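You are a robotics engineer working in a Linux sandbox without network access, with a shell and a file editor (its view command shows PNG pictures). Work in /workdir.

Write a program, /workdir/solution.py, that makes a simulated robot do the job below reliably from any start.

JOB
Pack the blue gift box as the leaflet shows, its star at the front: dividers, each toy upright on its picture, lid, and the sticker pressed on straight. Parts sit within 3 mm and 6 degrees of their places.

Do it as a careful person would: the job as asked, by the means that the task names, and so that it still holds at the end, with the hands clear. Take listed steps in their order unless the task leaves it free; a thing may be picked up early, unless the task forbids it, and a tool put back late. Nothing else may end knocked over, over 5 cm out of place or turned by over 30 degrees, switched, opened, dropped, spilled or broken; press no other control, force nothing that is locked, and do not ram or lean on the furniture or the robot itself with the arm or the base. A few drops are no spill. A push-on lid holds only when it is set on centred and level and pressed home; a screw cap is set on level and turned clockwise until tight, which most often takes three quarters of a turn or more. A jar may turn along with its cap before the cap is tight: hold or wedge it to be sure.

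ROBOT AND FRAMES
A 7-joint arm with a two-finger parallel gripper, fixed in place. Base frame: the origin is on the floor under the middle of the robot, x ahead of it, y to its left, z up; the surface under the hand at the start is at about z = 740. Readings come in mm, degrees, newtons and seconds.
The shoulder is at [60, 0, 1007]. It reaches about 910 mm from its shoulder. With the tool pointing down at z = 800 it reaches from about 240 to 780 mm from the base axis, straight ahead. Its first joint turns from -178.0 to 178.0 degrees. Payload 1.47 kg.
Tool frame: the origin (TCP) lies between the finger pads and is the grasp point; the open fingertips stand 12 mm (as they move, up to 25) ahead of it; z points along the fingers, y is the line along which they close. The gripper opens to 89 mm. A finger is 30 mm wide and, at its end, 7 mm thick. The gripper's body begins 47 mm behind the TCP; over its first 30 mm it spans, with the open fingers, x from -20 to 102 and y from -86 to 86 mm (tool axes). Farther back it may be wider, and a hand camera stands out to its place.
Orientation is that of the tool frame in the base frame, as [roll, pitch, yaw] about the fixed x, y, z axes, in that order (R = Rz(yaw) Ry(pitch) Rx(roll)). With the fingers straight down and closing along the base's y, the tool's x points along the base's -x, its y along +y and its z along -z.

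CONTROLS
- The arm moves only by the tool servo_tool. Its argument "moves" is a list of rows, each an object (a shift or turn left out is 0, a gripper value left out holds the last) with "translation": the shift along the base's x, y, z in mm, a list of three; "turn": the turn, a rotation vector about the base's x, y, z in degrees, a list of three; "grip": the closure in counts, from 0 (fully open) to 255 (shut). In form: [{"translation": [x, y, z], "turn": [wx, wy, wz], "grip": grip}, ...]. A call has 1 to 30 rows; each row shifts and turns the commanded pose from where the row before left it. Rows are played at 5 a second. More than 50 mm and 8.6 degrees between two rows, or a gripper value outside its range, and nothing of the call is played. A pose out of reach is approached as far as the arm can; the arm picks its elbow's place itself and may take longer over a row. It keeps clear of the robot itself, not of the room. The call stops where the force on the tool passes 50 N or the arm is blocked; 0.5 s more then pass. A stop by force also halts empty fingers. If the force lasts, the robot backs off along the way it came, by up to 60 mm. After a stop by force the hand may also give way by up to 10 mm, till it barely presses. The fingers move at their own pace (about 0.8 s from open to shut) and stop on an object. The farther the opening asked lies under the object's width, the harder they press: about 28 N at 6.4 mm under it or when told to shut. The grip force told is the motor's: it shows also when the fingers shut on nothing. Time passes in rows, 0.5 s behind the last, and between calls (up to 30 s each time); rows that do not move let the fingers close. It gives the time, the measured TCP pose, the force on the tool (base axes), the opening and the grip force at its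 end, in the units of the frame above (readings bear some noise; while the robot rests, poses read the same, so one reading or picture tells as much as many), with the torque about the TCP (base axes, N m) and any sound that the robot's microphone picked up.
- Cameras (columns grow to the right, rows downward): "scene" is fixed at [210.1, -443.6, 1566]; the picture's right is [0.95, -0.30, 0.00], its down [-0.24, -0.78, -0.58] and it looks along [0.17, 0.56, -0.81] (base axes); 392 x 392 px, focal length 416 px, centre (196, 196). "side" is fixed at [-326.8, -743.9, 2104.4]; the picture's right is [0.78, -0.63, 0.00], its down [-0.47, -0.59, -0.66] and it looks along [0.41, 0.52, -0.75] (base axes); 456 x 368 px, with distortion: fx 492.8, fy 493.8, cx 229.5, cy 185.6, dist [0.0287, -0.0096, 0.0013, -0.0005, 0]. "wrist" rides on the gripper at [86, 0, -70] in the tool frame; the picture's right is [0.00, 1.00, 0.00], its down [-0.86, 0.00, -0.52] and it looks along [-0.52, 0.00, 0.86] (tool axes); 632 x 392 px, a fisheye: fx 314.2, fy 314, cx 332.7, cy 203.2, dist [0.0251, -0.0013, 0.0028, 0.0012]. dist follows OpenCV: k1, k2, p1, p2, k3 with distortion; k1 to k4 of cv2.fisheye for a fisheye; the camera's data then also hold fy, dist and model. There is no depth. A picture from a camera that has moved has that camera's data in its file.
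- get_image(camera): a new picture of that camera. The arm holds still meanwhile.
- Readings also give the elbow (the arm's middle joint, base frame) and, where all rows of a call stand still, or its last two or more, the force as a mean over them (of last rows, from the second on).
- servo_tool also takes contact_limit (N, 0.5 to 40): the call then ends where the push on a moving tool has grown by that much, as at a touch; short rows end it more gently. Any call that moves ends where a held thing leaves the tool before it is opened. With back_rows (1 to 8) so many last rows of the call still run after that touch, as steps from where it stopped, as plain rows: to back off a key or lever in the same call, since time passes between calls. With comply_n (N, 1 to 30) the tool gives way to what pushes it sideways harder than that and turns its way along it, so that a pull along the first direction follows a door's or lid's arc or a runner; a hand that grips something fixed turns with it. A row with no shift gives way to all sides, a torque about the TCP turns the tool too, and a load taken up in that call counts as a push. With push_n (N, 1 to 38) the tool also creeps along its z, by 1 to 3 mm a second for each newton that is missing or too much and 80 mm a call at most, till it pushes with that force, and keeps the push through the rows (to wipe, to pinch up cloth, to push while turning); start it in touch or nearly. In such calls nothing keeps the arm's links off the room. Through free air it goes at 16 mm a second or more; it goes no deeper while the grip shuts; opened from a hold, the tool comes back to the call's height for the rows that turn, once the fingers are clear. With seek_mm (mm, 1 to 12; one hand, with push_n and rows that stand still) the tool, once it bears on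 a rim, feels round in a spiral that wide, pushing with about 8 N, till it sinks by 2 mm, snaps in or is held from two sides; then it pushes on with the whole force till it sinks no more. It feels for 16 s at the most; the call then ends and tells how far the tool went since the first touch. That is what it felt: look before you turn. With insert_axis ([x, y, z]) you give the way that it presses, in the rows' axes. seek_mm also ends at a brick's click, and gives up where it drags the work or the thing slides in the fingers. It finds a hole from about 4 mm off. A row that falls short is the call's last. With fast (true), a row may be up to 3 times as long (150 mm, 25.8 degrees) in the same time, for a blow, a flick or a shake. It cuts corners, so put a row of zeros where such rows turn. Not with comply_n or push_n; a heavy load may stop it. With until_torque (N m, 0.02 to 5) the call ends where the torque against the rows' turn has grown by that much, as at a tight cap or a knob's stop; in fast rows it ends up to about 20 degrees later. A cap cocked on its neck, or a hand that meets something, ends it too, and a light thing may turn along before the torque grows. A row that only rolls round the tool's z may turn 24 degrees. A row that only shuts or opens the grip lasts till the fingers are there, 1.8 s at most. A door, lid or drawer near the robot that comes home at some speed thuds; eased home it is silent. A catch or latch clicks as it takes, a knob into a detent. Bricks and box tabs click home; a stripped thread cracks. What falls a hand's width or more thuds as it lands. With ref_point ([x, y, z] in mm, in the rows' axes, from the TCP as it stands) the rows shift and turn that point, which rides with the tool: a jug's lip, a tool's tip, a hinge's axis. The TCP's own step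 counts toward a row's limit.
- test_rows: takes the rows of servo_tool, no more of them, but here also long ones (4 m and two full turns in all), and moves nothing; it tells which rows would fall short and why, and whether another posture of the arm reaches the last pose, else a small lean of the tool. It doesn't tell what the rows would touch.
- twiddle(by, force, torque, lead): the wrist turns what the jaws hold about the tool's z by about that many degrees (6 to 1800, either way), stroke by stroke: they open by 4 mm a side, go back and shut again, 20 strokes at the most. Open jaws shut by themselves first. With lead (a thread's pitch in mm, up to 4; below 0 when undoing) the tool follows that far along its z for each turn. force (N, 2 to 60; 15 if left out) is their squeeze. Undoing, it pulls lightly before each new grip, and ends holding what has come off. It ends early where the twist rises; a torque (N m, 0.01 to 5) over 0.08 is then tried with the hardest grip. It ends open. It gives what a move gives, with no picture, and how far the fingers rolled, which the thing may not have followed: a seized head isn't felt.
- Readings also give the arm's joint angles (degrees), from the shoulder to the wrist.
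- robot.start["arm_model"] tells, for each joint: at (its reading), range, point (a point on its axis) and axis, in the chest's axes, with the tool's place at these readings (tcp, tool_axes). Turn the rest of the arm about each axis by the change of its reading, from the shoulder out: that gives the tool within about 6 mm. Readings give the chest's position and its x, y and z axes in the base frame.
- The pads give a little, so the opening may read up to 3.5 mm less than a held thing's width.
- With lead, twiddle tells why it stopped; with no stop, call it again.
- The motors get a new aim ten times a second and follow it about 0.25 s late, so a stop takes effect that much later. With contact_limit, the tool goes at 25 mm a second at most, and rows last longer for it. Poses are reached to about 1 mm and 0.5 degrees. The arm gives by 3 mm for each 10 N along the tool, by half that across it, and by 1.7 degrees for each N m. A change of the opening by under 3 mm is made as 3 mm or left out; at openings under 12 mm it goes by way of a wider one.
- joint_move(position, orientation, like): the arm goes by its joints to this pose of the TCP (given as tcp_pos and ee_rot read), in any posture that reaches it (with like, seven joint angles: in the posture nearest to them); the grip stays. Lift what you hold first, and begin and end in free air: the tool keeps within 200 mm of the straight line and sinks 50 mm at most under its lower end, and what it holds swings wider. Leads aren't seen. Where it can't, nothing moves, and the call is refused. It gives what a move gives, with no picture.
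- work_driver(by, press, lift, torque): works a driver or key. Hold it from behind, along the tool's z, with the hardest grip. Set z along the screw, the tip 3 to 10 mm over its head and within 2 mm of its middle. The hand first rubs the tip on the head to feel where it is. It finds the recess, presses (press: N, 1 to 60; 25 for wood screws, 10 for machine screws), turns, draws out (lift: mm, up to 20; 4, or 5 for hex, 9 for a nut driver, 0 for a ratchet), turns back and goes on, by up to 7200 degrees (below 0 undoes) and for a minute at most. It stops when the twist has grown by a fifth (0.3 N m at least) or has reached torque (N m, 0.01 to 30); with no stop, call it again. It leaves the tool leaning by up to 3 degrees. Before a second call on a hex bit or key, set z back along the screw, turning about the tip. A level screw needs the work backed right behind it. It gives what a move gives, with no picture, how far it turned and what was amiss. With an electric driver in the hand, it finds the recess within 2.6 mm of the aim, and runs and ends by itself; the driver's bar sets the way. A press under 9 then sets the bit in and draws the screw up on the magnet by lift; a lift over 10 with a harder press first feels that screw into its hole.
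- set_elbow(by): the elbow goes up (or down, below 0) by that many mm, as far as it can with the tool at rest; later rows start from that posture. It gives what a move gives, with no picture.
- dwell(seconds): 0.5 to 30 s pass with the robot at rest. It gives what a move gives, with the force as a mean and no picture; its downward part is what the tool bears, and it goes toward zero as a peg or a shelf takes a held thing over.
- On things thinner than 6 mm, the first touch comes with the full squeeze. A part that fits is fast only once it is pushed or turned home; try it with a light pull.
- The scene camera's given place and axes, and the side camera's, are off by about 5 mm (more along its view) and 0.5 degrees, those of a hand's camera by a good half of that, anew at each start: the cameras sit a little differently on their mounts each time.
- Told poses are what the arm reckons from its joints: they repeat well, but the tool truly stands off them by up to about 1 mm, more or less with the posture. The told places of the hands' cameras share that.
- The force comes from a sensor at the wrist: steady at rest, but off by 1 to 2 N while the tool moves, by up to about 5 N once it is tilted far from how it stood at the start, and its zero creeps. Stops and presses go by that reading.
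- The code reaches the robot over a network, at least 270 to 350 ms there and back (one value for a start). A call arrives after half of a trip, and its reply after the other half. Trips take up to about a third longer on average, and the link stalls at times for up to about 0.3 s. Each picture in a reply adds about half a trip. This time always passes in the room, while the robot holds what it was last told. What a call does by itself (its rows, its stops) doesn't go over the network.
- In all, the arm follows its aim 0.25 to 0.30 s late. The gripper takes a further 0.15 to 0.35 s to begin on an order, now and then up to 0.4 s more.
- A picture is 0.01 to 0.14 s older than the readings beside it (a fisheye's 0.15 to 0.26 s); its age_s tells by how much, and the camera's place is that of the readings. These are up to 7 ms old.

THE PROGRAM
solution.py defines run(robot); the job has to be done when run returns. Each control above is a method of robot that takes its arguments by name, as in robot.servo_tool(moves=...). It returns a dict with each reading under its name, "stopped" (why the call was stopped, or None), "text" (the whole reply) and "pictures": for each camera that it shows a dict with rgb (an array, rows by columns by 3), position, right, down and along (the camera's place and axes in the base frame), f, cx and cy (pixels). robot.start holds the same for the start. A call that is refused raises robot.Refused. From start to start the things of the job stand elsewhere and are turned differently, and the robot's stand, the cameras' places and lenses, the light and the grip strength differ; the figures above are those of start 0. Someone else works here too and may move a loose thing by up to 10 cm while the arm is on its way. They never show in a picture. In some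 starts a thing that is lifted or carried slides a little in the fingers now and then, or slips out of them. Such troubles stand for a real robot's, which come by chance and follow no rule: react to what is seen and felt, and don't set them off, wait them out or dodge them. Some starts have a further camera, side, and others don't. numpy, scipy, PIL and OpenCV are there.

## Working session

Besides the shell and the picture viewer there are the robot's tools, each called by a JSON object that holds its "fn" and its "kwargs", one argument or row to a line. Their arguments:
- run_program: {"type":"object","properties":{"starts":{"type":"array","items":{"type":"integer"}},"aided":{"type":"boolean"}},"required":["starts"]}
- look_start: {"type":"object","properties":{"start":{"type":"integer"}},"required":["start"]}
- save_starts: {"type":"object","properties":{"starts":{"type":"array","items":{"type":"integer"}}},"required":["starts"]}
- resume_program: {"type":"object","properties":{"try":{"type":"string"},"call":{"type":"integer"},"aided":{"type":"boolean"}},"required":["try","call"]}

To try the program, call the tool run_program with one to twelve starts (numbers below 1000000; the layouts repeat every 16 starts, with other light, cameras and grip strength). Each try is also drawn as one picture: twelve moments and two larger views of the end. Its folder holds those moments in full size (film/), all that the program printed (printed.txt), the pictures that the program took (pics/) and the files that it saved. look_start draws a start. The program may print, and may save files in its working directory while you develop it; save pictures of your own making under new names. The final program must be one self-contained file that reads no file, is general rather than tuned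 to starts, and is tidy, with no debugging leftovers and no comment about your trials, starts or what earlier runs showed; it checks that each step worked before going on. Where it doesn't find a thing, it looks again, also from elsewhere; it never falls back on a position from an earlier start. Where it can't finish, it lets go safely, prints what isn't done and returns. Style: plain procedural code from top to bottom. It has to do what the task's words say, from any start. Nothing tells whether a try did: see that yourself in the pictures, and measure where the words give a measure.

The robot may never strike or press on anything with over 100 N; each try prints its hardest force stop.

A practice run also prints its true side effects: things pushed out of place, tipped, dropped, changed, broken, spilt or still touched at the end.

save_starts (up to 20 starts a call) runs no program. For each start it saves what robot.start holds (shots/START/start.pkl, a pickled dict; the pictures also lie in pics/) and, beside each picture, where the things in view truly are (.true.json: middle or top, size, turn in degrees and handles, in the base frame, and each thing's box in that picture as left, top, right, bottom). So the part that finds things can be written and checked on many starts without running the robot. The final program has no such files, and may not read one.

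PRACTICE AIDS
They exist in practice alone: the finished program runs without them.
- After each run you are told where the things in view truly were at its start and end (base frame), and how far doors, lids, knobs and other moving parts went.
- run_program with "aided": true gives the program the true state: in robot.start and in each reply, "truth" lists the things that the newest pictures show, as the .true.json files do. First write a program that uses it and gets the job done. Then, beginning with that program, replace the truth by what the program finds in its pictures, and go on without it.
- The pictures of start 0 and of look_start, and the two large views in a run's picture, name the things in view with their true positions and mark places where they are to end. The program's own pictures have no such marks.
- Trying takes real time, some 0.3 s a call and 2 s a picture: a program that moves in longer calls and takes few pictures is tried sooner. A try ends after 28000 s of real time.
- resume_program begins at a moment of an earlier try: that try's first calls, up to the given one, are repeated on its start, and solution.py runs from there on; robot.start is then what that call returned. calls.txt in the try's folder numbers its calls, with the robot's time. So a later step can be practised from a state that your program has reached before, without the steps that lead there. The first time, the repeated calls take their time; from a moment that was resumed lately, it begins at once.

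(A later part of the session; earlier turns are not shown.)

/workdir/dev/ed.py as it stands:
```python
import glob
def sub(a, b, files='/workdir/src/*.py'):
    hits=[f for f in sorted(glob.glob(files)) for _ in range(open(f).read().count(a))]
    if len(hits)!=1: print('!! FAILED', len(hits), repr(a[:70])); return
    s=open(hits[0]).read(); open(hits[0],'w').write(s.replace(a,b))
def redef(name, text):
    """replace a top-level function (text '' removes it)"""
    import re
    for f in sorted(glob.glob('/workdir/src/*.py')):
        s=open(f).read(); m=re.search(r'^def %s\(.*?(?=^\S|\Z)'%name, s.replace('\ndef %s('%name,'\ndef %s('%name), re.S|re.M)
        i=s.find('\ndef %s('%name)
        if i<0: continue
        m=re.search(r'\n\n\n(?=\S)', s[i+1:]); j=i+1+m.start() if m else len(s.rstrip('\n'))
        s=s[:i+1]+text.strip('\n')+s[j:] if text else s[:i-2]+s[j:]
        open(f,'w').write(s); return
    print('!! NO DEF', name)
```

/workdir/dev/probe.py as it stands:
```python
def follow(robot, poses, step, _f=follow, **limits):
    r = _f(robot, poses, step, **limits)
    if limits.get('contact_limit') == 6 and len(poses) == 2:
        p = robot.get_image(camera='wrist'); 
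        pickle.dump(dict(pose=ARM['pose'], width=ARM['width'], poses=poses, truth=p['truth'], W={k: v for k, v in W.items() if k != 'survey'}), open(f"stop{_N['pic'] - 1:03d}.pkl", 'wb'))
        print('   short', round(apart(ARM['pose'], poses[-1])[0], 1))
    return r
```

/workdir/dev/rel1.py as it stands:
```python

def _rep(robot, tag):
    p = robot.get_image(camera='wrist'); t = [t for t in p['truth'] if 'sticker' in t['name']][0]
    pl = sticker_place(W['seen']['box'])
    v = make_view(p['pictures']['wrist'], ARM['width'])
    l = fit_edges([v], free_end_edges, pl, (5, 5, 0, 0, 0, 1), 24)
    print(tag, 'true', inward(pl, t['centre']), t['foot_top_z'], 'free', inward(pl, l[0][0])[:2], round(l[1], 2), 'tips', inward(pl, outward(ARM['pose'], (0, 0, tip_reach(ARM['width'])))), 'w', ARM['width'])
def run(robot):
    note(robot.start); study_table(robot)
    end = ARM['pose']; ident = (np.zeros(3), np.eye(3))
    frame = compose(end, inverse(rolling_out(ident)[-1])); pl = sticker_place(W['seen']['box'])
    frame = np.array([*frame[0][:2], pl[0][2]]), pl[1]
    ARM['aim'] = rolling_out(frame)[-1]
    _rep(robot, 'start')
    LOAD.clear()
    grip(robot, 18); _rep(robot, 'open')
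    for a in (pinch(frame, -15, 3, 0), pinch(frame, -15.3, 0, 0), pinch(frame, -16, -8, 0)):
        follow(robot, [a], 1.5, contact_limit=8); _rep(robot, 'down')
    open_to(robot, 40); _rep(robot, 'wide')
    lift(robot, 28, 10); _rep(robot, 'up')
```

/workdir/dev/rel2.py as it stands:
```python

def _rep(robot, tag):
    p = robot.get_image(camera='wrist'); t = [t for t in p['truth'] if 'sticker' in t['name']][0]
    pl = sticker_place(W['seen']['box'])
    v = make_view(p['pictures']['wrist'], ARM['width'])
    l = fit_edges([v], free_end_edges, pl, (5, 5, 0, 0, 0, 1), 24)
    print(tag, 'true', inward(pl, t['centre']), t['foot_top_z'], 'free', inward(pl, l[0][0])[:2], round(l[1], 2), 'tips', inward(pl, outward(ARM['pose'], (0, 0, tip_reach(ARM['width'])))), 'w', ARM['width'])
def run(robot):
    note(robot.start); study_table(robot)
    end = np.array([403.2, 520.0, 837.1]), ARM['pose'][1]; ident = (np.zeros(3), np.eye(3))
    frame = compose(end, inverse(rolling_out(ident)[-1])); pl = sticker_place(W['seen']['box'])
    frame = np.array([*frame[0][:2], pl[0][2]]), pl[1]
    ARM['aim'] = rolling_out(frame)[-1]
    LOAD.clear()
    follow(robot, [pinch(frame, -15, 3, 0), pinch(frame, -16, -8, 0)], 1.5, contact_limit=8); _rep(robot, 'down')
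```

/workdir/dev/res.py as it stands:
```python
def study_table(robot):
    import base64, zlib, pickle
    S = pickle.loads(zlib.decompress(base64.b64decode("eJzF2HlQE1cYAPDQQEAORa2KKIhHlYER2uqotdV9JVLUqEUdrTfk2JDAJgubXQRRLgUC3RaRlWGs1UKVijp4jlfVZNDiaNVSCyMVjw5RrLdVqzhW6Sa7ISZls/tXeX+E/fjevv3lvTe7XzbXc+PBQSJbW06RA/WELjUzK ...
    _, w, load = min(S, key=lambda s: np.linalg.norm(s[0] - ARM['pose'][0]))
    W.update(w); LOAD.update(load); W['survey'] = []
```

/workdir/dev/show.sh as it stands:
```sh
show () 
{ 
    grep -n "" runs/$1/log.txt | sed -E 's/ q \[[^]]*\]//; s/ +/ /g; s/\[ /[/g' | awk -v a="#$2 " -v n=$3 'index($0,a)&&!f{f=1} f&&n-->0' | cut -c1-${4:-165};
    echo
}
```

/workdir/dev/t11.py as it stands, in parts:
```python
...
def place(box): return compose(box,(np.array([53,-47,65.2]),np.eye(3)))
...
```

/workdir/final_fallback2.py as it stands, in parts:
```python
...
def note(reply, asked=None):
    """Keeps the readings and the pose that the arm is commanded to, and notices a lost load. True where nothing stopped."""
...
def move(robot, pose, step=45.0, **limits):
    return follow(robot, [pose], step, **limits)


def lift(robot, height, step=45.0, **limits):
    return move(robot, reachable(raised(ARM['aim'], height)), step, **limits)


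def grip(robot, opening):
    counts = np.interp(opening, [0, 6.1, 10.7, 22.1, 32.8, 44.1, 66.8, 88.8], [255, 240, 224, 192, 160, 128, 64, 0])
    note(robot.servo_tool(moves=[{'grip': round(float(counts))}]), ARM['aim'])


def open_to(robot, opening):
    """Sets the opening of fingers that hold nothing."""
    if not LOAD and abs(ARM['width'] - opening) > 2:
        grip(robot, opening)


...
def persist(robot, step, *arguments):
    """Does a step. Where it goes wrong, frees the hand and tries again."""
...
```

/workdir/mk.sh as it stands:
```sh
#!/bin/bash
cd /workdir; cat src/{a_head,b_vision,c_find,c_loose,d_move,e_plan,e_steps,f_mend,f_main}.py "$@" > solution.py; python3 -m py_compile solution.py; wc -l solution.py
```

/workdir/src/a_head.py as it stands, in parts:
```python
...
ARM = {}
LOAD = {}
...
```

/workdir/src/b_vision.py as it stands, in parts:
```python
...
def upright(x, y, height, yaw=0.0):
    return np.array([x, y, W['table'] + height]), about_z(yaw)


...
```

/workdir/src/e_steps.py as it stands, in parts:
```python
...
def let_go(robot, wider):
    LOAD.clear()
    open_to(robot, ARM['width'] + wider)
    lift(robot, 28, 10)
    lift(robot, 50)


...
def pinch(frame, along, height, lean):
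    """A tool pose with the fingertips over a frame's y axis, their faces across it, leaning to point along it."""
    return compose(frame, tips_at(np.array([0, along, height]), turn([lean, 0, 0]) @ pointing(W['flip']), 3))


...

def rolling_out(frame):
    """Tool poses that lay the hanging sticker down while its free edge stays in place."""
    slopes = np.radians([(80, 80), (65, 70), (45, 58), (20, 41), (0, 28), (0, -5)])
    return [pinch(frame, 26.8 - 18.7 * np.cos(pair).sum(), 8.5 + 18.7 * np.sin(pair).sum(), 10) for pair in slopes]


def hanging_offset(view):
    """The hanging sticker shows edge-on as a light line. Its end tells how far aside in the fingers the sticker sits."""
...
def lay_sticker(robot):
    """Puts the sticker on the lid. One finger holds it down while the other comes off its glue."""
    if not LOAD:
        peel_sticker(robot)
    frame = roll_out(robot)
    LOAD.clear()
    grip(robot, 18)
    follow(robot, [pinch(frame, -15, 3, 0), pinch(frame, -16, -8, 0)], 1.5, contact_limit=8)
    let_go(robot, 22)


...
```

{"fn": "resume_program", "kwargs": {
  "try": "061_start282",
  "call": 561,
  "aided": true
}}

```text
start 282: the program ran to its end; ended at 1113 s after 2 calls; force stops 0; side effects: tb label is still touched; picture: runs/067_start282/film.png
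truly, at the start (base frame, mm): toy gift box middle [327.0, 506.0, 771.0], turned 53.0 degrees; long divider middle [2.0, 618.0, 763.0], turned -55.0 degrees; short divider middle [-25.0, 598.0, 763.0], turned -55.0 degrees; long divider middle [58.0, 657.0, 763.0], turned -55.0 degrees; short divider middle [30.0, 637.0, 763.0], turned -55.0 degrees; wooden skittle middle [455.0, 76.0, 766.0], turned 45.0 degrees; wooden tree middle [571.0, 207.0, 766.0], turned -154.0 degrees; wooden rocket middle [460.0, 415.0, 766.0], turned -117.0 degrees; wooden bell middle [403.0, 314.0, 766.0], turned -69.0 degrees; wooden lighthouse middle [483.0, 352.0, 766.0], turned 127.0 degrees; wooden toadstool middle [274.0, 340.0, 766.0], turned -173.0 degrees; wooden drum middle [108.0, 407.0, 763.0], turned -103.0 degrees; wooden cupcake middle [330.0, 266.0, 766.0], turned -22.0 degrees; wooden tower middle [436.0, 247.0, 766.0], turned -173.0 degrees; ribboned lid middle [150.0, 739.0, 762.0], turned -45.0 degrees; gift sticker middle [596.0, 446.0, 816.0], turned -66.0 degrees
truly, at the end (base frame, mm): toy gift box middle [324.0, 517.0, 771.0], turned 54.0 degrees; ribboned lid middle [324.0, 517.0, 806.0], turned -126.0 degrees; gift sticker middle [393.0, 534.0, 811.0], turned 54.0 degrees; leaflet middle [432.0, 765.0, 873.0], turned -45.0 degrees; label feeder middle [647.0, 468.0, 777.0], turned -66.0 degrees; card block middle [16.0, 627.0, 747.0], turned 35.0 degrees
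down true [1.7 1.3 5.7] [805.0, 818.0] free [1.7 0.4] 0.89 tips [ -3.1 -15.4  -0.2] w 18.0
cpu 0 pics 1
```

```bash
cd /workdir/dev; python3 - <<'E'
s=open('rel1.py').read()
i=s.index("    _rep(robot, 'start')")
open('rel2.py','w').write(s[:i]+'''    LOAD.clear()
    def F():
        r = robot.servo_tool(moves=[{}] * 3); note(r, ARM['aim']); return r['contact_force']
    print(F())
    y0 = 26.8 - 18.7 * (1 + np.cos(np.radians(5)))
    for z in (5, 4, 3, 2):
        move(robot, pinch(frame, y0, z, 10), 1); f = F(); _rep(robot, f'z{z} {f}')
        move(robot, pinch(frame, y0, 8, 10), 1)
        move(robot, pinch(frame, y0 + 4, 8, 10), 1); _rep(robot, '   pushed')
        move(robot, pinch(frame, y0, 8, 10), 1)
        if f[2] > 8: break
    _rep(robot, 'end')
''')
E
cd ..; ./mk.sh dev/res.py dev/rel2.py dev/dbg.py
```

```text
2046 solution.py
```

{"fn": "resume_program", "kwargs": {
  "try": "061_start282",
  "call": 560,
  "aided": true
}}

```text
start 282: the program ran to its end; ended at 1152 s after 30 calls; force stops 0; side effects: tb label is still touched; picture: runs/068_start282/film.png
truly, at the start (base frame, mm): toy gift box middle [327.0, 506.0, 771.0], turned 53.0 degrees; long divider middle [2.0, 618.0, 763.0], turned -55.0 degrees; short divider middle [-25.0, 598.0, 763.0], turned -55.0 degrees; long divider middle [58.0, 657.0, 763.0], turned -55.0 degrees; short divider middle [30.0, 637.0, 763.0], turned -55.0 degrees; wooden skittle middle [455.0, 76.0, 766.0], turned 45.0 degrees; wooden tree middle [571.0, 207.0, 766.0], turned -154.0 degrees; wooden rocket middle [460.0, 415.0, 766.0], turned -117.0 degrees; wooden bell middle [403.0, 314.0, 766.0], turned -69.0 degrees; wooden lighthouse middle [483.0, 352.0, 766.0], turned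 127.0 degrees; wooden toadstool middle [274.0, 340.0, 766.0], turned -173.0 degrees; wooden drum middle [108.0, 407.0, 763.0], turned -103.0 degrees; wooden cupcake middle [330.0, 266.0, 766.0], turned -22.0 degrees; wooden tower middle [436.0, 247.0, 766.0], turned -173.0 degrees; ribboned lid middle [150.0, 739.0, 762.0], turned -45.0 degrees; gift sticker middle [596.0, 446.0, 816.0], turned -66.0 degrees
truly, at the end (base frame, mm): toy gift box middle [324.0, 516.0, 771.0], turned 52.0 degrees; ribboned lid middle [324.0, 516.0, 808.0], turned -127.0 degrees; gift sticker middle [388.0, 536.0, 816.0], turned 53.0 degrees; leaflet middle [432.0, 765.0, 873.0], turned -45.0 degrees; label feeder middle [647.0, 468.0, 777.0], turned -66.0 degrees; card block middle [16.0, 627.0, 747.0], turned 35.0 degrees
[-0.6, 0.2, 0.2]
z5 [-1.0, 0.5, 2.0] true [1.1 7.1 8.7] [805.0, 824.0] free [1.5 0.5] 0.92 tips [ -3.5 -11.    6.2] w 0.4
   pushed true [ 1.1 12.1 10.7] [806.0, 826.0] free [0.4 5.5] 0.79 tips [-4.1 -6.6  8.9] w 0.4
z4 [-1.6, 0.6, 3.2] true [1.9 7.7 9.7] [805.0, 824.0] free [1.9 1. ] 0.79 tips [ -3.3 -10.4   6.6] w 0.4
   pushed true [1.5 9.9 9.7] [805.0, 824.0] free [1.7 3.2] 0.79 tips [-3.2 -8.   6.4] w 0.4
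z3 [-1.3, 1.3, 4.2] true [1.1 7.1 8.7] [805.0, 824.0] free [1.6 0.2] 0.79 tips [ -2.9 -10.8   4.8] w 0.4
   pushed true [ 0.3 11.5 12.7] [806.0, 829.0] free [0.3 5.3] 0.79 tips [-3.3 -6.2 10.1] w 0.4
z2 [-0.4, 2.1, 2.5] true [1.1 7.1 9.7] [805.0, 824.0] free [0.9 1. ] 0.79 tips [ -3.3 -10.4   4.9] w 0.4
   pushed true [-0.5 10.9 10.7] [806.0, 826.0] free [-0.6  4.9] 0.79 tips [-4.  -6.9  6.6] w 0.4
end true [ 0.3  6.5 10.7] [806.0, 826.0] free [-0.5  1.1] 0.79 tips [ -4.2 -11.    6.8] w 0.4
cpu 2 pics 9
```

```bash
cd /workdir/dev; python3 - <<'E'
s=open('rel1.py').read()
i=s.index("    _rep(robot, 'start')")
open('rel2.py','w').write(s[:i]+'''    LOAD.clear()
    def F():
        r = robot.servo_tool(moves=[{}] * 3); note(r, ARM['aim']); return r['contact_force']
    move(robot, pinch(frame, -10, 7.5, 0), 1); _rep(robot, 'upright')
    grip(robot, 7); _rep(robot, 'open')
    for z in (5, 3, 1):
        move(robot, pinch(frame, -10, z, 0), 1, contact_limit=8); _rep(robot, f'z{z} {F()}')
    move(robot, pinch(frame, -10, -8, 0), 1, contact_limit=8); _rep(robot, f'pressed {F()}')
    open_to(robot, 40); _rep(robot, 'wide')
    lift(robot, 28, 10); _rep(robot, 'up')
''')
E
cd ..; ./mk.sh dev/res.py dev/rel2.py dev/dbg.py
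```

```text
2044 solution.py
```

{"fn": "resume_program", "kwargs": {
  "try": "061_start282",
  "call": 560,
  "aided": true
}}

```text
start 282: the program ran to its end; ended at 1133 s after 20 calls; force stops 0; side effects: none; picture: runs/069_start282/film.png
truly, at the start (base frame, mm): toy gift box middle [327.0, 506.0, 771.0], turned 53.0 degrees; long divider middle [2.0, 618.0, 763.0], turned -55.0 degrees; short divider middle [-25.0, 598.0, 763.0], turned -55.0 degrees; long divider middle [58.0, 657.0, 763.0], turned -55.0 degrees; short divider middle [30.0, 637.0, 763.0], turned -55.0 degrees; wooden skittle middle [455.0, 76.0, 766.0], turned 45.0 degrees; wooden tree middle [571.0, 207.0, 766.0], turned -154.0 degrees; wooden rocket middle [460.0, 415.0, 766.0], turned -117.0 degrees; wooden bell middle [403.0, 314.0, 766.0], turned -69.0 degrees; wooden lighthouse middle [483.0, 352.0, 766.0], turned 127.0 degrees; wooden toadstool middle [274.0, 340.0, 766.0], turned -173.0 degrees; wooden drum middle [108.0, 407.0, 763.0], turned -103.0 degrees; wooden cupcake middle [330.0, 266.0, 766.0], turned -22.0 degrees; wooden tower middle [436.0, 247.0, 766.0], turned -173.0 degrees; ribboned lid middle [150.0, 739.0, 762.0], turned -45.0 degrees; gift sticker middle [596.0, 446.0, 816.0], turned -66.0 degrees
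truly, at the end (base frame, mm): toy gift box middle [325.0, 517.0, 771.0], turned 53.0 degrees; ribboned lid middle [325.0, 517.0, 807.0], turned -126.0 degrees; gift sticker middle [395.0, 533.0, 805.0], turned 53.0 degrees; leaflet middle [432.0, 765.0, 873.0], turned -45.0 degrees; label feeder middle [647.0, 468.0, 777.0], turned -66.0 degrees; card block middle [16.0, 627.0, 747.0], turned 35.0 degrees
upright true [ 1.3  8.5 10.7] [806.0, 826.0] free [0.9 0.9] 0.78 tips [ -3.6 -10.1   7.7] w 0.4
open true [ 1.1  7.1 10.7] [806.0, 825.0] free [1.  0.4] 0.84 tips [ -3.7 -10.3   7.3] w 6.0
z5 [-0.6, 0.4, 0.1] true [ 1.1  7.1 10.7] [806.0, 825.0] free [0.9 0.1] 0.84 tips [ -3.6 -10.3   5. ] w 6.0
z3 [-0.6, 0.2, -0.1] true [ 1.7  6.3 10.7] [806.0, 825.0] free [1.  0.2] 0.84 tips [ -3.5 -10.3   3. ] w 6.0
z1 [-0.5, 0.5, 0.0] true [ 1.7  6.3 10.7] [806.0, 825.0] free [1.  0.1] 0.84 tips [ -3.6 -10.3   1.1] w 6.0
pressed [-0.7, 0.1, 0.5] true [1.7 6.3 9.7] [805.0, 824.0] free [2.1 0. ] 0.84 tips [ -2.8 -10.2   0.1] w 6.0
wide true [ 2.1 -0.9 -0.3] [805.0, 806.0] free [ 1.9 -0.2] 0.95 tips [ -3.9 -10.4   0.7] w 40.0
up true [ 2.1 -0.9 -0.3] [805.0, 806.0] free [ 2.  -0.4] 0.83 tips [-3.3 -9.9 28.7] w 40.0
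cpu 1 pics 8
```

```bash
cd /workdir/dev; python3 - <<'E'
from ed import *
redef('rolling_out', '''
def rolling_out(frame):
    """Tool poses that lay the hanging sticker down while its free edge stays in place. The fingers end upright."""
    stages = np.radians([(80, 80, 10), (65, 70, 10), (45, 58, 10), (20, 41, 10), (0, 28, 5), (0, -5, 0)])
    return [pinch(frame, 28.3 - 18.7 * np.cos(slopes).sum() - 8.5 * np.sin(lean), 8.5 + 18.7 * np.sin(slopes).sum(),
                  np.degrees(lean)) for *slopes, lean in stages]
''')
sub('''    grip(robot, 18)
    follow(robot, [pinch(frame, -15, 3, 0), pinch(frame, -16, -8, 0)], 1.5, contact_limit=8)
    let_go(robot, 22)''','''    grip(robot, 13)
    move(robot, pinch(frame, -9, -8, 0), 1, contact_limit=6)
    let_go(robot, 37)''')
sub('''"""Puts the sticker on the lid. One finger holds it down while the other comes off its glue."""''',
    '''"""Puts the sticker on the lid. One finger presses it on before the other comes off its glue."""''')
E
cat > x8.py <<'E'


def run(robot):
    note(robot.start)
    study_table(robot)
    persist(robot, close_lid)
    persist(robot, press_lid)
    persist(robot, lay_sticker)
    persist(robot, press_sticker)
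E
cd ..; ./mk.sh dev/x8.py dev/dbg.py
```

```text
2025 solution.py
```

{"fn": "run_program", "kwargs": {
  "starts": [288,289,290,291,292,293,294,295],
  "aided": true
}}

```text
start 288: the program ran to its end; ended at 288 s after 148 calls; force stops 0; side effects: none; picture: runs/070_start288/film.png
truly, at the start (base frame, mm): toy gift box middle [479.0, 163.0, 771.0], turned -89.0 degrees; long divider middle [356.0, 451.0, 763.0], turned -77.0 degrees; short divider middle [323.0, 444.0, 763.0], turned -77.0 degrees; long divider middle [423.0, 466.0, 763.0], turned -77.0 degrees; short divider middle [390.0, 459.0, 763.0], turned -77.0 degrees; wooden skittle middle [333.0, -241.0, 766.0], turned -172.0 degrees; wooden tree middle [415.0, -26.0, 766.0], turned -120.0 degrees; wooden rocket middle [562.0, -111.0, 766.0], turned -168.0 degrees; wooden bell middle [590.0, 23.0, 766.0], turned 13.0 degrees; wooden lighthouse middle [356.0, 197.0, 766.0], turned 69.0 degrees; wooden toadstool middle [279.0, 25.0, 766.0], turned -101.0 degrees; wooden drum middle [290.0, 252.0, 763.0], turned -27.0 degrees; wooden cupcake middle [349.0, 280.0, 766.0], turned -160.0 degrees; wooden tower middle [391.0, -210.0, 766.0], turned -69.0 degrees; ribboned lid middle [547.0, 405.0, 762.0], turned -90.0 degrees; gift sticker middle [610.0, -116.0, 816.0], turned -96.0 degrees
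truly, at the end (base frame, mm): toy gift box middle [480.0, 163.0, 771.0], turned -89.0 degrees; long divider middle [356.0, 451.0, 763.0], turned -77.0 degrees; short divider middle [323.0, 444.0, 763.0], turned -77.0 degrees; long divider middle [423.0, 466.0, 763.0], turned -77.0 degrees; short divider middle [390.0, 459.0, 763.0], turned -77.0 degrees; wooden skittle middle [333.0, -241.0, 766.0], turned -172.0 degrees; wooden tree middle [415.0, -26.0, 766.0], turned -120.0 degrees; wooden rocket middle [562.0, -111.0, 766.0], turned -168.0 degrees; wooden bell middle [590.0, 23.0, 766.0], turned 13.0 degrees; wooden lighthouse middle [356.0, 197.0, 766.0], turned 69.0 degrees; wooden toadstool middle [279.0, 25.0, 766.0], turned -101.0 degrees; wooden drum middle [290.0, 252.0, 763.0], turned -27.0 degrees; wooden cupcake middle [349.0, 280.0, 766.0], turned -160.0 degrees; wooden tower middle [391.0, -210.0, 766.0], turned -69.0 degrees; ribboned lid middle [481.0, 163.0, 806.0], turned -89.0 degrees; gift sticker middle [436.0, 109.0, 805.0], turned -89.0 degrees
toys  table 740.0
sticker true [-0.1  0.7] 0 [805.0, 806.0] lid [784.0, 829.0] flip 180 lays [[-0.5, 0.4], [-0.3, 0.8], [-0.3, 0.8]]
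cpu 37 pics 24

start 289: the program ran to its end; ended at 958 s after 474 calls; force stops 0; side effects: tb label is still touched; picture: runs/070_start289/film.png
truly, at the start (base frame, mm): toy gift box middle [442.0, 187.0, 771.0], turned -75.0 degrees; long divider middle [303.0, 417.0, 763.0], turned -95.0 degrees; short divider middle [269.0, 420.0, 763.0], turned -95.0 degrees; long divider middle [370.0, 411.0, 763.0], turned -95.0 degrees; short divider middle [337.0, 414.0, 763.0], turned -95.0 degrees; wooden skittle middle [379.0, -6.0, 766.0], turned 26.0 degrees; wooden tree middle [453.0, -229.0, 766.0], turned 25.0 degrees; wooden rocket middle [211.0, 285.0, 766.0], turned -143.0 degrees; wooden bell middle [296.0, 58.0, 766.0], turned -89.0 degrees; wooden lighthouse middle [284.0, 258.0, 766.0], turned 53.0 degrees; wooden toadstool middle [248.0, 174.0, 766.0], turned 85.0 degrees; wooden drum middle [302.0, -101.0, 763.0], turned -166.0 degrees; wooden cupcake middle [375.0, -146.0, 766.0], turned 30.0 degrees; wooden tower middle [519.0, 23.0, 766.0], turned -21.0 degrees; ribboned lid middle [496.0, 420.0, 762.0], turned -89.0 degrees; gift sticker middle [478.0, -115.0, 816.0], turned -75.0 degrees
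truly, at the end (base frame, mm): toy gift box middle [385.0, 164.0, 771.0], turned -75.0 degrees; long divider middle [303.0, 417.0, 763.0], turned -95.0 degrees; short divider middle [269.0, 420.0, 763.0], turned -95.0 degrees; long divider middle [370.0, 411.0, 763.0], turned -95.0 degrees; short divider middle [337.0, 414.0, 763.0], turned -95.0 degrees; wooden skittle middle [379.0, -6.0, 766.0], turned 26.0 degrees; wooden tree middle [453.0, -229.0, 766.0], turned 25.0 degrees; wooden rocket middle [211.0, 285.0, 766.0], turned -143.0 degrees; wooden bell middle [296.0, 58.0, 766.0], turned -89.0 degrees; wooden lighthouse middle [284.0, 258.0, 766.0], turned 53.0 degrees; wooden toadstool middle [248.0, 174.0, 766.0], turned 85.0 degrees; wooden drum middle [302.0, -101.0, 763.0], turned -166.0 degrees; wooden cupcake middle [375.0, -146.0, 766.0], turned 30.0 degrees; wooden tower middle [517.0, -25.0, 766.0], turned -24.0 degrees; ribboned lid middle [461.0, 107.0, 813.0], turned 8.0 degrees; gift sticker middle [-100.0, 531.0, 1078.0], turned 18.0 degrees
toys  table 739.4
T 164 the box was not found
T 228 the box was not found
T 294 the box was not found
T 358 the box was not found
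T 417 the box was not found
! 473 carry<travel<survey sticker 1055 13: the arm was blocked (arm n
T 473 the arm met something on its way
GAVE UP the arm met something on its way
cpu 79 pics 140

start 290: the program ran to its end; ended at 295 s after 147 calls; force stops 0; side effects: none; picture: runs/070_start290/film.png
truly, at the start (base frame, mm): toy gift box middle [251.0, 545.0, 771.0], turned -51.0 degrees; long divider middle [14.0, 604.0, 763.0], turned -48.0 degrees; short divider middle [-11.0, 582.0, 763.0], turned -48.0 degrees; long divider middle [65.0, 650.0, 763.0], turned -48.0 degrees; short divider middle [39.0, 627.0, 763.0], turned -48.0 degrees; wooden skittle middle [481.0, 356.0, 766.0], turned 91.0 degrees; wooden tree middle [306.0, 380.0, 766.0], turned -129.0 degrees; wooden rocket middle [424.0, 163.0, 766.0], turned -35.0 degrees; wooden bell middle [421.0, 558.0, 766.0], turned -173.0 degrees; wooden lighthouse middle [311.0, 671.0, 766.0], turned -41.0 degrees; wooden toadstool middle [479.0, 261.0, 766.0], turned 160.0 degrees; wooden drum middle [376.0, 477.0, 763.0], turned -106.0 degrees; wooden cupcake middle [340.0, 301.0, 766.0], turned 135.0 degrees; wooden tower middle [510.0, 153.0, 766.0], turned 159.0 degrees; ribboned lid middle [153.0, 749.0, 762.0], turned -48.0 degrees; gift sticker middle [517.0, 441.0, 816.0], turned -75.0 degrees
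truly, at the end (base frame, mm): toy gift box middle [253.0, 550.0, 771.0], turned -51.0 degrees; long divider middle [14.0, 604.0, 763.0], turned -48.0 degrees; short divider middle [-11.0, 582.0, 763.0], turned -48.0 degrees; long divider middle [65.0, 650.0, 763.0], turned -48.0 degrees; short divider middle [39.0, 627.0, 763.0], turned -48.0 degrees; wooden skittle middle [481.0, 356.0, 766.0], turned 91.0 degrees; wooden tree middle [306.0, 380.0, 766.0], turned -129.0 degrees; wooden rocket middle [424.0, 163.0, 766.0], turned -35.0 degrees; wooden bell middle [421.0, 558.0, 766.0], turned -173.0 degrees; wooden lighthouse middle [311.0, 671.0, 766.0], turned -41.0 degrees; wooden toadstool middle [479.0, 261.0, 766.0], turned 160.0 degrees; wooden drum middle [376.0, 477.0, 763.0], turned -106.0 degrees; wooden cupcake middle [340.0, 301.0, 766.0], turned 135.0 degrees; wooden tower middle [510.0, 153.0, 766.0], turned 159.0 degrees; ribboned lid middle [253.0, 550.0, 806.0], turned -51.0 degrees; gift sticker middle [251.0, 479.0, 805.0], turned -51.0 degrees
toys  table 739.8
sticker true [0.6 0.4] 0 [805.0, 805.0] lid [784.0, 829.0] flip 0 lays [[1.0, 0.1], [1.4, 0.2], [1.4, 0.3]]
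cpu 37 pics 23

start 291: the program ran to its end; ended at 298 s after 148 calls; force stops 0; side effects: none; picture: runs/070_start291/film.png
truly, at the start (base frame, mm): toy gift box middle [274.0, 552.0, 771.0], turned -44.0 degrees; long divider middle [35.0, 600.0, 763.0], turned -54.0 degrees; short divider middle [8.0, 580.0, 763.0], turned -54.0 degrees; long divider middle [90.0, 640.0, 763.0], turned -54.0 degrees; short divider middle [63.0, 620.0, 763.0], turned -54.0 degrees; wooden skittle middle [88.0, 474.0, 766.0], turned -151.0 degrees; wooden tree middle [351.0, 375.0, 766.0], turned -34.0 degrees; wooden rocket middle [452.0, 528.0, 766.0], turned -142.0 degrees; wooden bell middle [353.0, 205.0, 766.0], turned -49.0 degrees; wooden lighthouse middle [502.0, 358.0, 766.0], turned -20.0 degrees; wooden toadstool middle [255.0, 393.0, 766.0], turned 73.0 degrees; wooden drum middle [288.0, 307.0, 763.0], turned 162.0 degrees; wooden cupcake middle [136.0, 429.0, 766.0], turned -145.0 degrees; wooden tower middle [451.0, 428.0, 766.0], turned -115.0 degrees; ribboned lid middle [136.0, 779.0, 762.0], turned -45.0 degrees; gift sticker middle [562.0, 447.0, 816.0], turned -44.0 degrees
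truly, at the end (base frame, mm): toy gift box middle [277.0, 556.0, 771.0], turned -44.0 degrees; long divider middle [35.0, 600.0, 763.0], turned -54.0 degrees; short divider middle [8.0, 580.0, 763.0], turned -54.0 degrees; long divider middle [90.0, 640.0, 763.0], turned -54.0 degrees; short divider middle [63.0, 620.0, 763.0], turned -54.0 degrees; wooden skittle middle [88.0, 474.0, 766.0], turned -151.0 degrees; wooden tree middle [351.0, 375.0, 766.0], turned -34.0 degrees; wooden rocket middle [452.0, 528.0, 766.0], turned -142.0 degrees; wooden bell middle [353.0, 205.0, 766.0], turned -49.0 degrees; wooden lighthouse middle [502.0, 358.0, 766.0], turned -20.0 degrees; wooden toadstool middle [255.0, 393.0, 766.0], turned 73.0 degrees; wooden drum middle [288.0, 307.0, 763.0], turned 162.0 degrees; wooden cupcake middle [136.0, 429.0, 766.0], turned -145.0 degrees; wooden tower middle [451.0, 428.0, 766.0], turned -115.0 degrees; ribboned lid middle [277.0, 556.0, 806.0], turned -43.0 degrees; gift sticker middle [283.0, 484.0, 805.0], turned -43.0 degrees
toys  table 738.7
sticker true [ 0.7 -1.4] 0 [805.0, 806.0] lid [784.0, 829.0] flip 180 lays [[1.1, 0.2], [1.1, -0.8], [1.1, -0.8]]
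cpu 36 pics 23

start 292: the program ran to its end; ended at 290 s after 149 calls; force stops 0; side effects: none; picture: runs/070_start292/film.png
truly, at the start (base frame, mm): toy gift box middle [227.0, 522.0, 771.0], turned -51.0 degrees; long divider middle [-33.0, 567.0, 763.0], turned -40.0 degrees; short divider middle [-55.0, 541.0, 763.0], turned -40.0 degrees; long divider middle [11.0, 619.0, 763.0], turned -40.0 degrees; short divider middle [-11.0, 593.0, 763.0], turned -40.0 degrees; wooden skittle middle [398.0, 259.0, 766.0], turned 41.0 degrees; wooden tree middle [201.0, 360.0, 766.0], turned 143.0 degrees; wooden rocket middle [337.0, 158.0, 766.0], turned -87.0 degrees; wooden bell middle [121.0, 334.0, 766.0], turned -147.0 degrees; wooden lighthouse middle [333.0, 437.0, 766.0], turned -168.0 degrees; wooden toadstool middle [560.0, 287.0, 766.0], turned -120.0 degrees; wooden drum middle [97.0, 414.0, 763.0], turned 8.0 degrees; wooden cupcake middle [402.0, 525.0, 766.0], turned -117.0 degrees; wooden tower middle [209.0, 270.0, 766.0], turned 5.0 degrees; ribboned lid middle [106.0, 723.0, 762.0], turned -127.0 degrees; gift sticker middle [482.0, 404.0, 816.0], turned -51.0 degrees
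truly, at the end (base frame, mm): toy gift box middle [230.0, 527.0, 771.0], turned -51.0 degrees; long divider middle [-33.0, 567.0, 763.0], turned -40.0 degrees; short divider middle [-55.0, 541.0, 763.0], turned -40.0 degrees; long divider middle [11.0, 619.0, 763.0], turned -40.0 degrees; short divider middle [-11.0, 593.0, 763.0], turned -40.0 degrees; wooden skittle middle [398.0, 259.0, 766.0], turned 41.0 degrees; wooden tree middle [201.0, 360.0, 766.0], turned 143.0 degrees; wooden rocket middle [337.0, 158.0, 766.0], turned -87.0 degrees; wooden bell middle [121.0, 334.0, 766.0], turned -147.0 degrees; wooden lighthouse middle [333.0, 437.0, 766.0], turned -168.0 degrees; wooden toadstool middle [560.0, 287.0, 766.0], turned -120.0 degrees; wooden drum middle [97.0, 414.0, 763.0], turned 8.0 degrees; wooden cupcake middle [402.0, 525.0, 766.0], turned -117.0 degrees; wooden tower middle [209.0, 270.0, 766.0], turned 5.0 degrees; ribboned lid middle [230.0, 527.0, 806.0], turned -51.0 degrees; gift sticker middle [229.0, 455.0, 805.0], turned -50.0 degrees
toys  table 740.0
sticker true [1.6 0.1] 0 [805.0, 805.0] lid [784.0, 829.0] flip 0 lays [[1.5, 0.3], [1.7, 0.5], [1.7, 0.5]]
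cpu 36 pics 23

start 293: the program ran to its end; ended at 74 s after 42 calls; force stops 0; side effects: none; picture: runs/070_start293/film.png
truly, at the start (base frame, mm): toy gift box middle [467.0, 298.0, 771.0], turned 27.0 degrees; long divider middle [336.0, 545.0, 763.0], turned -82.0 degrees; short divider middle [303.0, 541.0, 763.0], turned -82.0 degrees; long divider middle [404.0, 555.0, 763.0], turned -82.0 degrees; short divider middle [370.0, 550.0, 763.0], turned -82.0 degrees; wooden skittle middle [311.0, 49.0, 766.0], turned -20.0 degrees; wooden tree middle [563.0, 131.0, 766.0], turned 25.0 degrees; wooden rocket middle [424.0, -237.0, 766.0], turned 57.0 degrees; wooden bell middle [440.0, -128.0, 766.0], turned 49.0 degrees; wooden lighthouse middle [408.0, -48.0, 766.0], turned -63.0 degrees; wooden toadstool middle [353.0, -79.0, 766.0], turned 5.0 degrees; wooden drum middle [401.0, 49.0, 763.0], turned 157.0 degrees; wooden cupcake middle [302.0, 319.0, 766.0], turned 172.0 degrees; wooden tower middle [611.0, -121.0, 766.0], turned -111.0 degrees; ribboned lid middle [550.0, 531.0, 762.0], turned 85.0 degrees; gift sticker middle [509.0, 1.0, 816.0], turned -77.0 degrees
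truly, at the end (base frame, mm): toy gift box middle [518.0, 307.0, 771.0], turned 27.0 degrees; long divider middle [336.0, 545.0, 763.0], turned -82.0 degrees; short divider middle [303.0, 541.0, 763.0], turned -82.0 degrees; long divider middle [404.0, 555.0, 763.0], turned -82.0 degrees; short divider middle [370.0, 550.0, 763.0], turned -82.0 degrees; wooden skittle middle [311.0, 49.0, 766.0], turned -20.0 degrees; wooden tree middle [563.0, 131.0, 766.0], turned 25.0 degrees; wooden rocket middle [424.0, -237.0, 766.0], turned 57.0 degrees; wooden bell middle [440.0, -128.0, 766.0], turned 49.0 degrees; wooden lighthouse middle [408.0, -48.0, 766.0], turned -63.0 degrees; wooden toadstool middle [353.0, -79.0, 766.0], turned 5.0 degrees; wooden drum middle [401.0, 49.0, 763.0], turned 157.0 degrees; wooden cupcake middle [302.0, 319.0, 766.0], turned 172.0 degrees; wooden tower middle [611.0, -121.0, 766.0], turned -111.0 degrees; ribboned lid middle [550.0, 531.0, 762.0], turned 85.0 degrees; gift sticker middle [509.0, 1.0, 816.0], turned -77.0 degrees
T 42 the floor of the box was not felt
GAVE UP the floor of the box was not felt
cpu 3 pics 13

start 294: the program ran to its end; ended at 278 s after 139 calls; force stops 0; side effects: none; picture: runs/070_start294/film.png
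truly, at the start (base frame, mm): toy gift box middle [519.0, 231.0, 771.0], turned 179.0 degrees; long divider middle [394.0, 547.0, 763.0], turned -96.0 degrees; short divider middle [360.0, 551.0, 763.0], turned -96.0 degrees; long divider middle [461.0, 540.0, 763.0], turned -96.0 degrees; short divider middle [428.0, 543.0, 763.0], turned -96.0 degrees; wooden skittle middle [498.0, 93.0, 766.0], turned 59.0 degrees; wooden tree middle [448.0, -113.0, 766.0], turned 117.0 degrees; wooden rocket middle [654.0, 242.0, 766.0], turned -61.0 degrees; wooden bell middle [365.0, 170.0, 766.0], turned -152.0 degrees; wooden lighthouse middle [625.0, -72.0, 766.0], turned -131.0 degrees; wooden toadstool middle [387.0, 339.0, 766.0], turned 131.0 degrees; wooden drum middle [418.0, 33.0, 763.0], turned 119.0 degrees; wooden cupcake middle [529.0, 372.0, 766.0], turned 85.0 degrees; wooden tower middle [355.0, 37.0, 766.0], turned 40.0 degrees; ribboned lid middle [592.0, 531.0, 762.0], turned -87.0 degrees; gift sticker middle [621.0, 28.0, 816.0], turned -88.0 degrees
truly, at the end (base frame, mm): toy gift box middle [522.0, 234.0, 771.0], turned 179.0 degrees; long divider middle [394.0, 547.0, 763.0], turned -96.0 degrees; short divider middle [360.0, 551.0, 763.0], turned -96.0 degrees; long divider middle [461.0, 540.0, 763.0], turned -96.0 degrees; short divider middle [428.0, 543.0, 763.0], turned -96.0 degrees; wooden skittle middle [498.0, 93.0, 766.0], turned 59.0 degrees; wooden tree middle [448.0, -113.0, 766.0], turned 117.0 degrees; wooden rocket middle [654.0, 242.0, 766.0], turned -61.0 degrees; wooden bell middle [365.0, 170.0, 766.0], turned -152.0 degrees; wooden lighthouse middle [625.0, -72.0, 766.0], turned -131.0 degrees; wooden toadstool middle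 [387.0, 339.0, 766.0], turned 131.0 degrees; wooden drum middle [418.0, 33.0, 763.0], turned 119.0 degrees; wooden cupcake middle [529.0, 372.0, 766.0], turned 85.0 degrees; wooden tower middle [355.0, 37.0, 766.0], turned 40.0 degrees; ribboned lid middle [522.0, 234.0, 806.0], turned 179.0 degrees; gift sticker middle [469.0, 282.0, 805.0], turned 179.0 degrees
toys  table 739.8
sticker true [1.  0.2] 0 [805.0, 806.0] lid [784.0, 829.0] flip 0 lays [[1.3, -0.1], [0.9, 0.1], [0.9, -0.0]]
cpu 36 pics 23

start 295: the program ran to its end; ended at 291 s after 151 calls; force stops 0; side effects: none; picture: runs/070_start295/film.png
truly, at the start (base frame, mm): toy gift box middle [441.0, 265.0, 771.0], turned -88.0 degrees; long divider middle [349.0, 466.0, 763.0], turned -86.0 degrees; short divider middle [315.0, 463.0, 763.0], turned -86.0 degrees; long divider middle [417.0, 471.0, 763.0], turned -86.0 degrees; short divider middle [383.0, 469.0, 763.0], turned -86.0 degrees; wooden skittle middle [601.0, 231.0, 766.0], turned 126.0 degrees; wooden tree middle [465.0, -116.0, 766.0], turned -129.0 degrees; wooden rocket middle [516.0, 64.0, 766.0], turned 150.0 degrees; wooden bell middle [306.0, 191.0, 766.0], turned -13.0 degrees; wooden lighthouse middle [372.0, 31.0, 766.0], turned 98.0 degrees; wooden toadstool middle [366.0, 131.0, 766.0], turned -144.0 degrees; wooden drum middle [436.0, 102.0, 763.0], turned -82.0 degrees; wooden cupcake middle [376.0, -34.0, 766.0], turned 170.0 degrees; wooden tower middle [512.0, -15.0, 766.0], turned -24.0 degrees; ribboned lid middle [545.0, 536.0, 762.0], turned -97.0 degrees; gift sticker middle [565.0, -20.0, 816.0], turned -85.0 degrees
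truly, at the end (base frame, mm): toy gift box middle [440.0, 264.0, 771.0], turned -88.0 degrees; long divider middle [349.0, 466.0, 763.0], turned -86.0 degrees; short divider middle [315.0, 463.0, 763.0], turned -86.0 degrees; long divider middle [417.0, 471.0, 763.0], turned -86.0 degrees; short divider middle [383.0, 469.0, 763.0], turned -86.0 degrees; wooden skittle middle [601.0, 231.0, 766.0], turned 126.0 degrees; wooden tree middle [465.0, -116.0, 766.0], turned -129.0 degrees; wooden rocket middle [516.0, 64.0, 766.0], turned 150.0 degrees; wooden bell middle [306.0, 191.0, 766.0], turned -13.0 degrees; wooden lighthouse middle [372.0, 31.0, 766.0], turned 98.0 degrees; wooden toadstool middle [366.0, 131.0, 766.0], turned -144.0 degrees; wooden drum middle [436.0, 102.0, 763.0], turned -82.0 degrees; wooden cupcake middle [376.0, -34.0, 766.0], turned 170.0 degrees; wooden tower middle [512.0, -15.0, 766.0], turned -24.0 degrees; ribboned lid middle [440.0, 264.0, 806.0], turned -88.0 degrees; gift sticker middle [395.0, 210.0, 805.0], turned -88.0 degrees
toys  table 740.1
sticker true [-0.1  0.7] 1 [805.0, 806.0] lid [784.0, 829.0] flip 180 lays [[0.6, -0.2], [0.0, 0.2], [0.0, 0.3]]
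cpu 37 pics 24
```

```bash
cd /workdir; source dev/show.sh; grep -n "close_lid" runs/070_start289/log.txt | head -1 | cut -c1-80; awk '/close_lid/{f=1} f' runs/070_start289/log.txt | sed -E 's/ q \[[^]]*\]//; s/ +/ /g; s/\[ /[/g' | cut -c1-175 | head -75
```

```text
67:#48 p013 locate<find_box<close_lid 
#48 p013 locate<find_box<close_lid 
 refit box [441.4 186.3 739.4] [0. 0. -75.2] d [-0.1 -0.2 0. ] q 0.99 TRUE [442.0, 187.0, 771.0] -75.0 tilt 0
 #49 106s grip<open_to<locate [485.6, 207.5, 919.9] F [0.3, 0.2, -0.3] w 35.9
 #50 109s swing<travel<locate [495.9, 418.8, 928.7] F [0.4, -0.2, 0.1] w 35.9
 #51 110s move<travel<locate [496.0, 420.4, 901.5] F [0.1, -0.1, -0.2] w 35.9
#52 p014 locate<close_lid 
 refit lid [495.5 420.2 740.5] [0. 0. 90.8] d [0.4 0.1 0. ] q 0.99 TRUE [496.0, 420.0, 762.0] -89.0 tilt 0
 #53 112s move<travel<seize [495.9, 419.8, 851.7] F [0.2, 0.0, 0.0] w 35.9
 #54 114s move<seize<take [495.7, 420.4, 820.1] F [0.1, -0.3, -0.3] w 35.9
 #55 116s seize<take<close_lid [496.3, 420.5, 791.7] F [0.2, -0.1, -0.1] w 35.9
 #56 117s grip<seize<take [496.1, 420.5, 791.9] F [0.4, -0.1, -0.3] w 18.7
 #57 120s move<lift<take [495.1, 420.9, 820.6] F [0.5, -0.2, -0.8] w 18.7
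 #58 121s move<lift<take [495.1, 420.0, 872.6] F [0.4, -0.1, -0.9] w 18.7
 #59 124s carry<travel<line_up [441.0, 186.3, 892.7] F [0.2, 0.0, -1.1] w 18.7
 #60 126s move<travel<line_up [441.2, 186.5, 892.6] F [0.1, 0.2, -1.2] w 18.7
#61 p015 line_up<close_lid HELD ribboned lid [-0.5 0.7 29.6] tilt 0 w 18.7
 refit lid [442. 186. 840.1] [-0.2 -0.6 -75.1] d [0.5 -0. -1.6] q 0.91 TRUE [442.0, 186.0, 863.0] -75.0 tilt 0
 measure_load lid [-0.5 -0. 52.5] [179.9 0.3 179.8]
 #62 127s move<close_lid [440.9, 185.9, 864.6] F [0.5, 0.1, -1.2] w 18.7
 #63 130s move<sink<close_lid [441.5, 187.0, 841.7] F [-0.8, -0.3, 2.5] w 18.7
 #64 132s move<sink<close_lid [441.9, 187.0, 835.6] F [0.0, -0.2, 0.2] w 18.7 STOP 8: the force on the tool changed by
 sink 0.7
 #65 134s grip<open_to<let_go [440.7, 186.6, 835.8] F [0.1, 0.1, -0.1] w 35.1
 #66 135s move<lift<let_go [440.8, 186.7, 863.5] F [0.1, -0.2, 0.1] w 35.1
 #67 136s move<lift<let_go [440.8, 186.3, 914.2] F [0.7, 0.2, 0.2] w 35.1
 #68 138s grip<open_to<press [441.0, 186.5, 914.3] F [0.4, -0.1, -0.3] w 0.0
 #69 139s move<travel<press [440.8, 185.7, 882.0] F [0.3, 0.1, 0.1] w 0.0
 #70 141s move<press<lid_seated [440.9, 185.6, 849.0] F [0.0, 0.1, 0.1] w 0.0
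 #71 145s move<press<lid_seated [442.0, 185.8, 847.4] F [-0.3, -0.3, 3.2] w 0.0 STOP 14: the force on the tool changed b
 #72 146s move<lift<press [440.8, 185.1, 881.0] F [0.1, 0.0, -0.2] w 0.0
 press 0.6
 lid_seated True
 #73 148s grip<open_to<locate [441.1, 185.2, 881.1] F [0.1, -0.2, -0.6] w 32.0
 #74 149s move<lift<travel [440.0, 185.6, 929.5] F [0.1, -0.2, 0.1] w 32.0
 #75 152s swing<travel<locate [467.3, -117.9, 929.1] F [0.5, -0.3, 0.2] w 32.0
 #76 154s move<travel<locate [467.5, -116.8, 924.6] F [0.3, 0.0, 0.0] w 32.0
#77 p016 locate<peel_sticker<lay_sticker 
 refit sticker [477.3 -114.6 814.9] [0. 0. -74.7] d [0.6 0.1 0. ] q 1.00 TRUE [478.0, -115.0, 816.0] -75.0 tilt 0
 #78 156s grip<open_to<peel_sticker [467.3, -117.3, 924.6] F [0.4, -0.2, 0.1] w 17.9
 #79 158s move<peel_sticker<lay_sticker [425.1, -129.5, 873.6] F [-1.5, 0.0, -0.7] w 17.9
 #80 161s move<peel_sticker<lay_sticker [425.5, -128.9, 831.2] F [-1.3, -0.1, -0.4] w 17.9
 #81 165s peel_sticker<lay_sticker [448.2, -122.6, 837.1] F [-3.7, -1.4, -0.5] w 17.9
 #82 167s grip<peel_sticker<lay_sticker [449.3, -122.2, 837.6] F [-1.2, -0.2, -0.3] w 0.5
 #83 170s move<peel_sticker<lay_sticker [441.8, -124.8, 869.2] F [-1.2, -0.8, 0.3] w 0.5
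 #84 172s move<peel_sticker<lay_sticker [441.7, -124.9, 903.1] F [-1.3, -0.2, -0.6] w 0.5
 #85 174s swing<peel_sticker<lay_sticker [434.6, -127.3, 979.4] F [-0.3, 0.1, -0.3] w 0.5
#86 p017 peel_sticker<lay_sticker 
 refit sticker None d None q 0.00 TRUE [442.0, -125.0, 940.0] -74.0 tilt 81
 #87 178s carry<travel<locate [425.4, 126.6, 979.8] F [-0.3, -0.2, -0.1] w 0.5
 #88 179s move<travel<locate [425.1, 127.3, 910.1] F [0.1, 0.3, -0.3] w 0.5
#89 p018 locate<roll_out<lay_sticker HELD gift sticker [0. -0.2 39.7] tilt 80 w 0.5
 refit box [441.4 185.8 739.4] [0. 0. -75.2] d [0.5 -0.1 0. ] q 1.00 TRUE [442.0, 187.0, 771.0] -75.0 tilt 0
 #90 181s move<travel<roll_out [425.0, 126.1, 881.4] F [-0.3, 0.1, 0.2] w 0.5
#91 p019 roll_out<lay_sticker HELD gift sticker [0.1 -1.3 40.2] tilt 80 w 0.5
 refit box [441.4 186.7 739.4] [0. 0. -75.1] d [-0.9 0.2 0. ] q 1.00 TRUE [442.0, 187.0, 771.0] -75.0 tilt 0
 #92 189s roll_out<lay_sticker [401.5, 118.3, 843.1] F [0.3, -0.9, 0.2] w 0.5
 #93 190s roll_out<lay_sticker [401.4, 118.3, 836.7] F [0.2, -0.5, 1.5] w 0.5
#94 p020 roll_out<lay_sticker HELD gift sticker [0.2 -19.1 21.8] tilt 0 w 0.5
 refit box [441.6 187.5 739.4] [0. 0. -75.] d [-0.6 0.4 0. ] q 0.91 TRUE [442.0, 188.0, 771.0] -75.0 tilt 0
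 refit free end [411.1 121.2 804.9] [0. 0. -75.2] d [2.6 1. 0. ] q 0.92 TRUE [420.0, 123.0, 815.0] -75.0 tilt 0
 #95 198s roll_out<lay_sticker [406.6, 119.9, 862.4] F [-0.2, -0.3, -1.8] w 0.5
 #96 205s roll_out<lay_sticker [425.4, 125.2, 878.5] F [-0.5, -0.1, -1.6] w 0.5
 #97 207s roll_out<lay_sticker [425.7, 125.4, 883.9] F [-0.2, -0.1, -1.6] w 0.5
 #98 208s move<travel<locate [425.7, 128.1, 909.9] F [-0.4, -0.1, -1.2] w 0.5
#99 p021 locate<roll_out<lay_sticker HELD gift sticker [0.1 -5.3 37.4] tilt 94 w 0.5
 refit box None d None q 0.42 TRUE [426.0, 186.0, 771.0] -75.0 tilt 0
 #100 211s carry<travel<views_about [464.8, 143.0, 978.1] F [0.2, 0.2, -0.7] w 0.5
 #101 212s move<travel<views_about [464.4, 142.7, 977.8] F [0.3, 0.2, -0.7] w 0.5
#102 p022 views_about<outlooks<guesses HELD gift sticker [0.4 -5.7 39.2] tilt 82 w 0.5
 #103 216s carry<travel<views_about [487.3, 211.2, 978.8] F [0.1, 0.2, -0.3] w 0.5
 #104 217s move<travel<views_about [487.2, 210.7, 977.7] F [0.0, 0.1, -0.1] w 0.5
#105 p023 views_about<outlooks<guesses HELD gift sticker [0.8 0.5 40.2] tilt 90 w 0.5
 #106 221s carry<travel<views_about [418.4, 233.6, 978.4] F [0.4, -0.1, -0.1] w 0.5
 #107 222s move<travel<views_about [418.4, 233.6, 978.2] F [0.4, 0.1, -0.2] w 0.5
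#108 p024 views_about<outlooks<guesses HELD gift sticker [0.4 -0. 40.6] tilt 90 w 0.5
```

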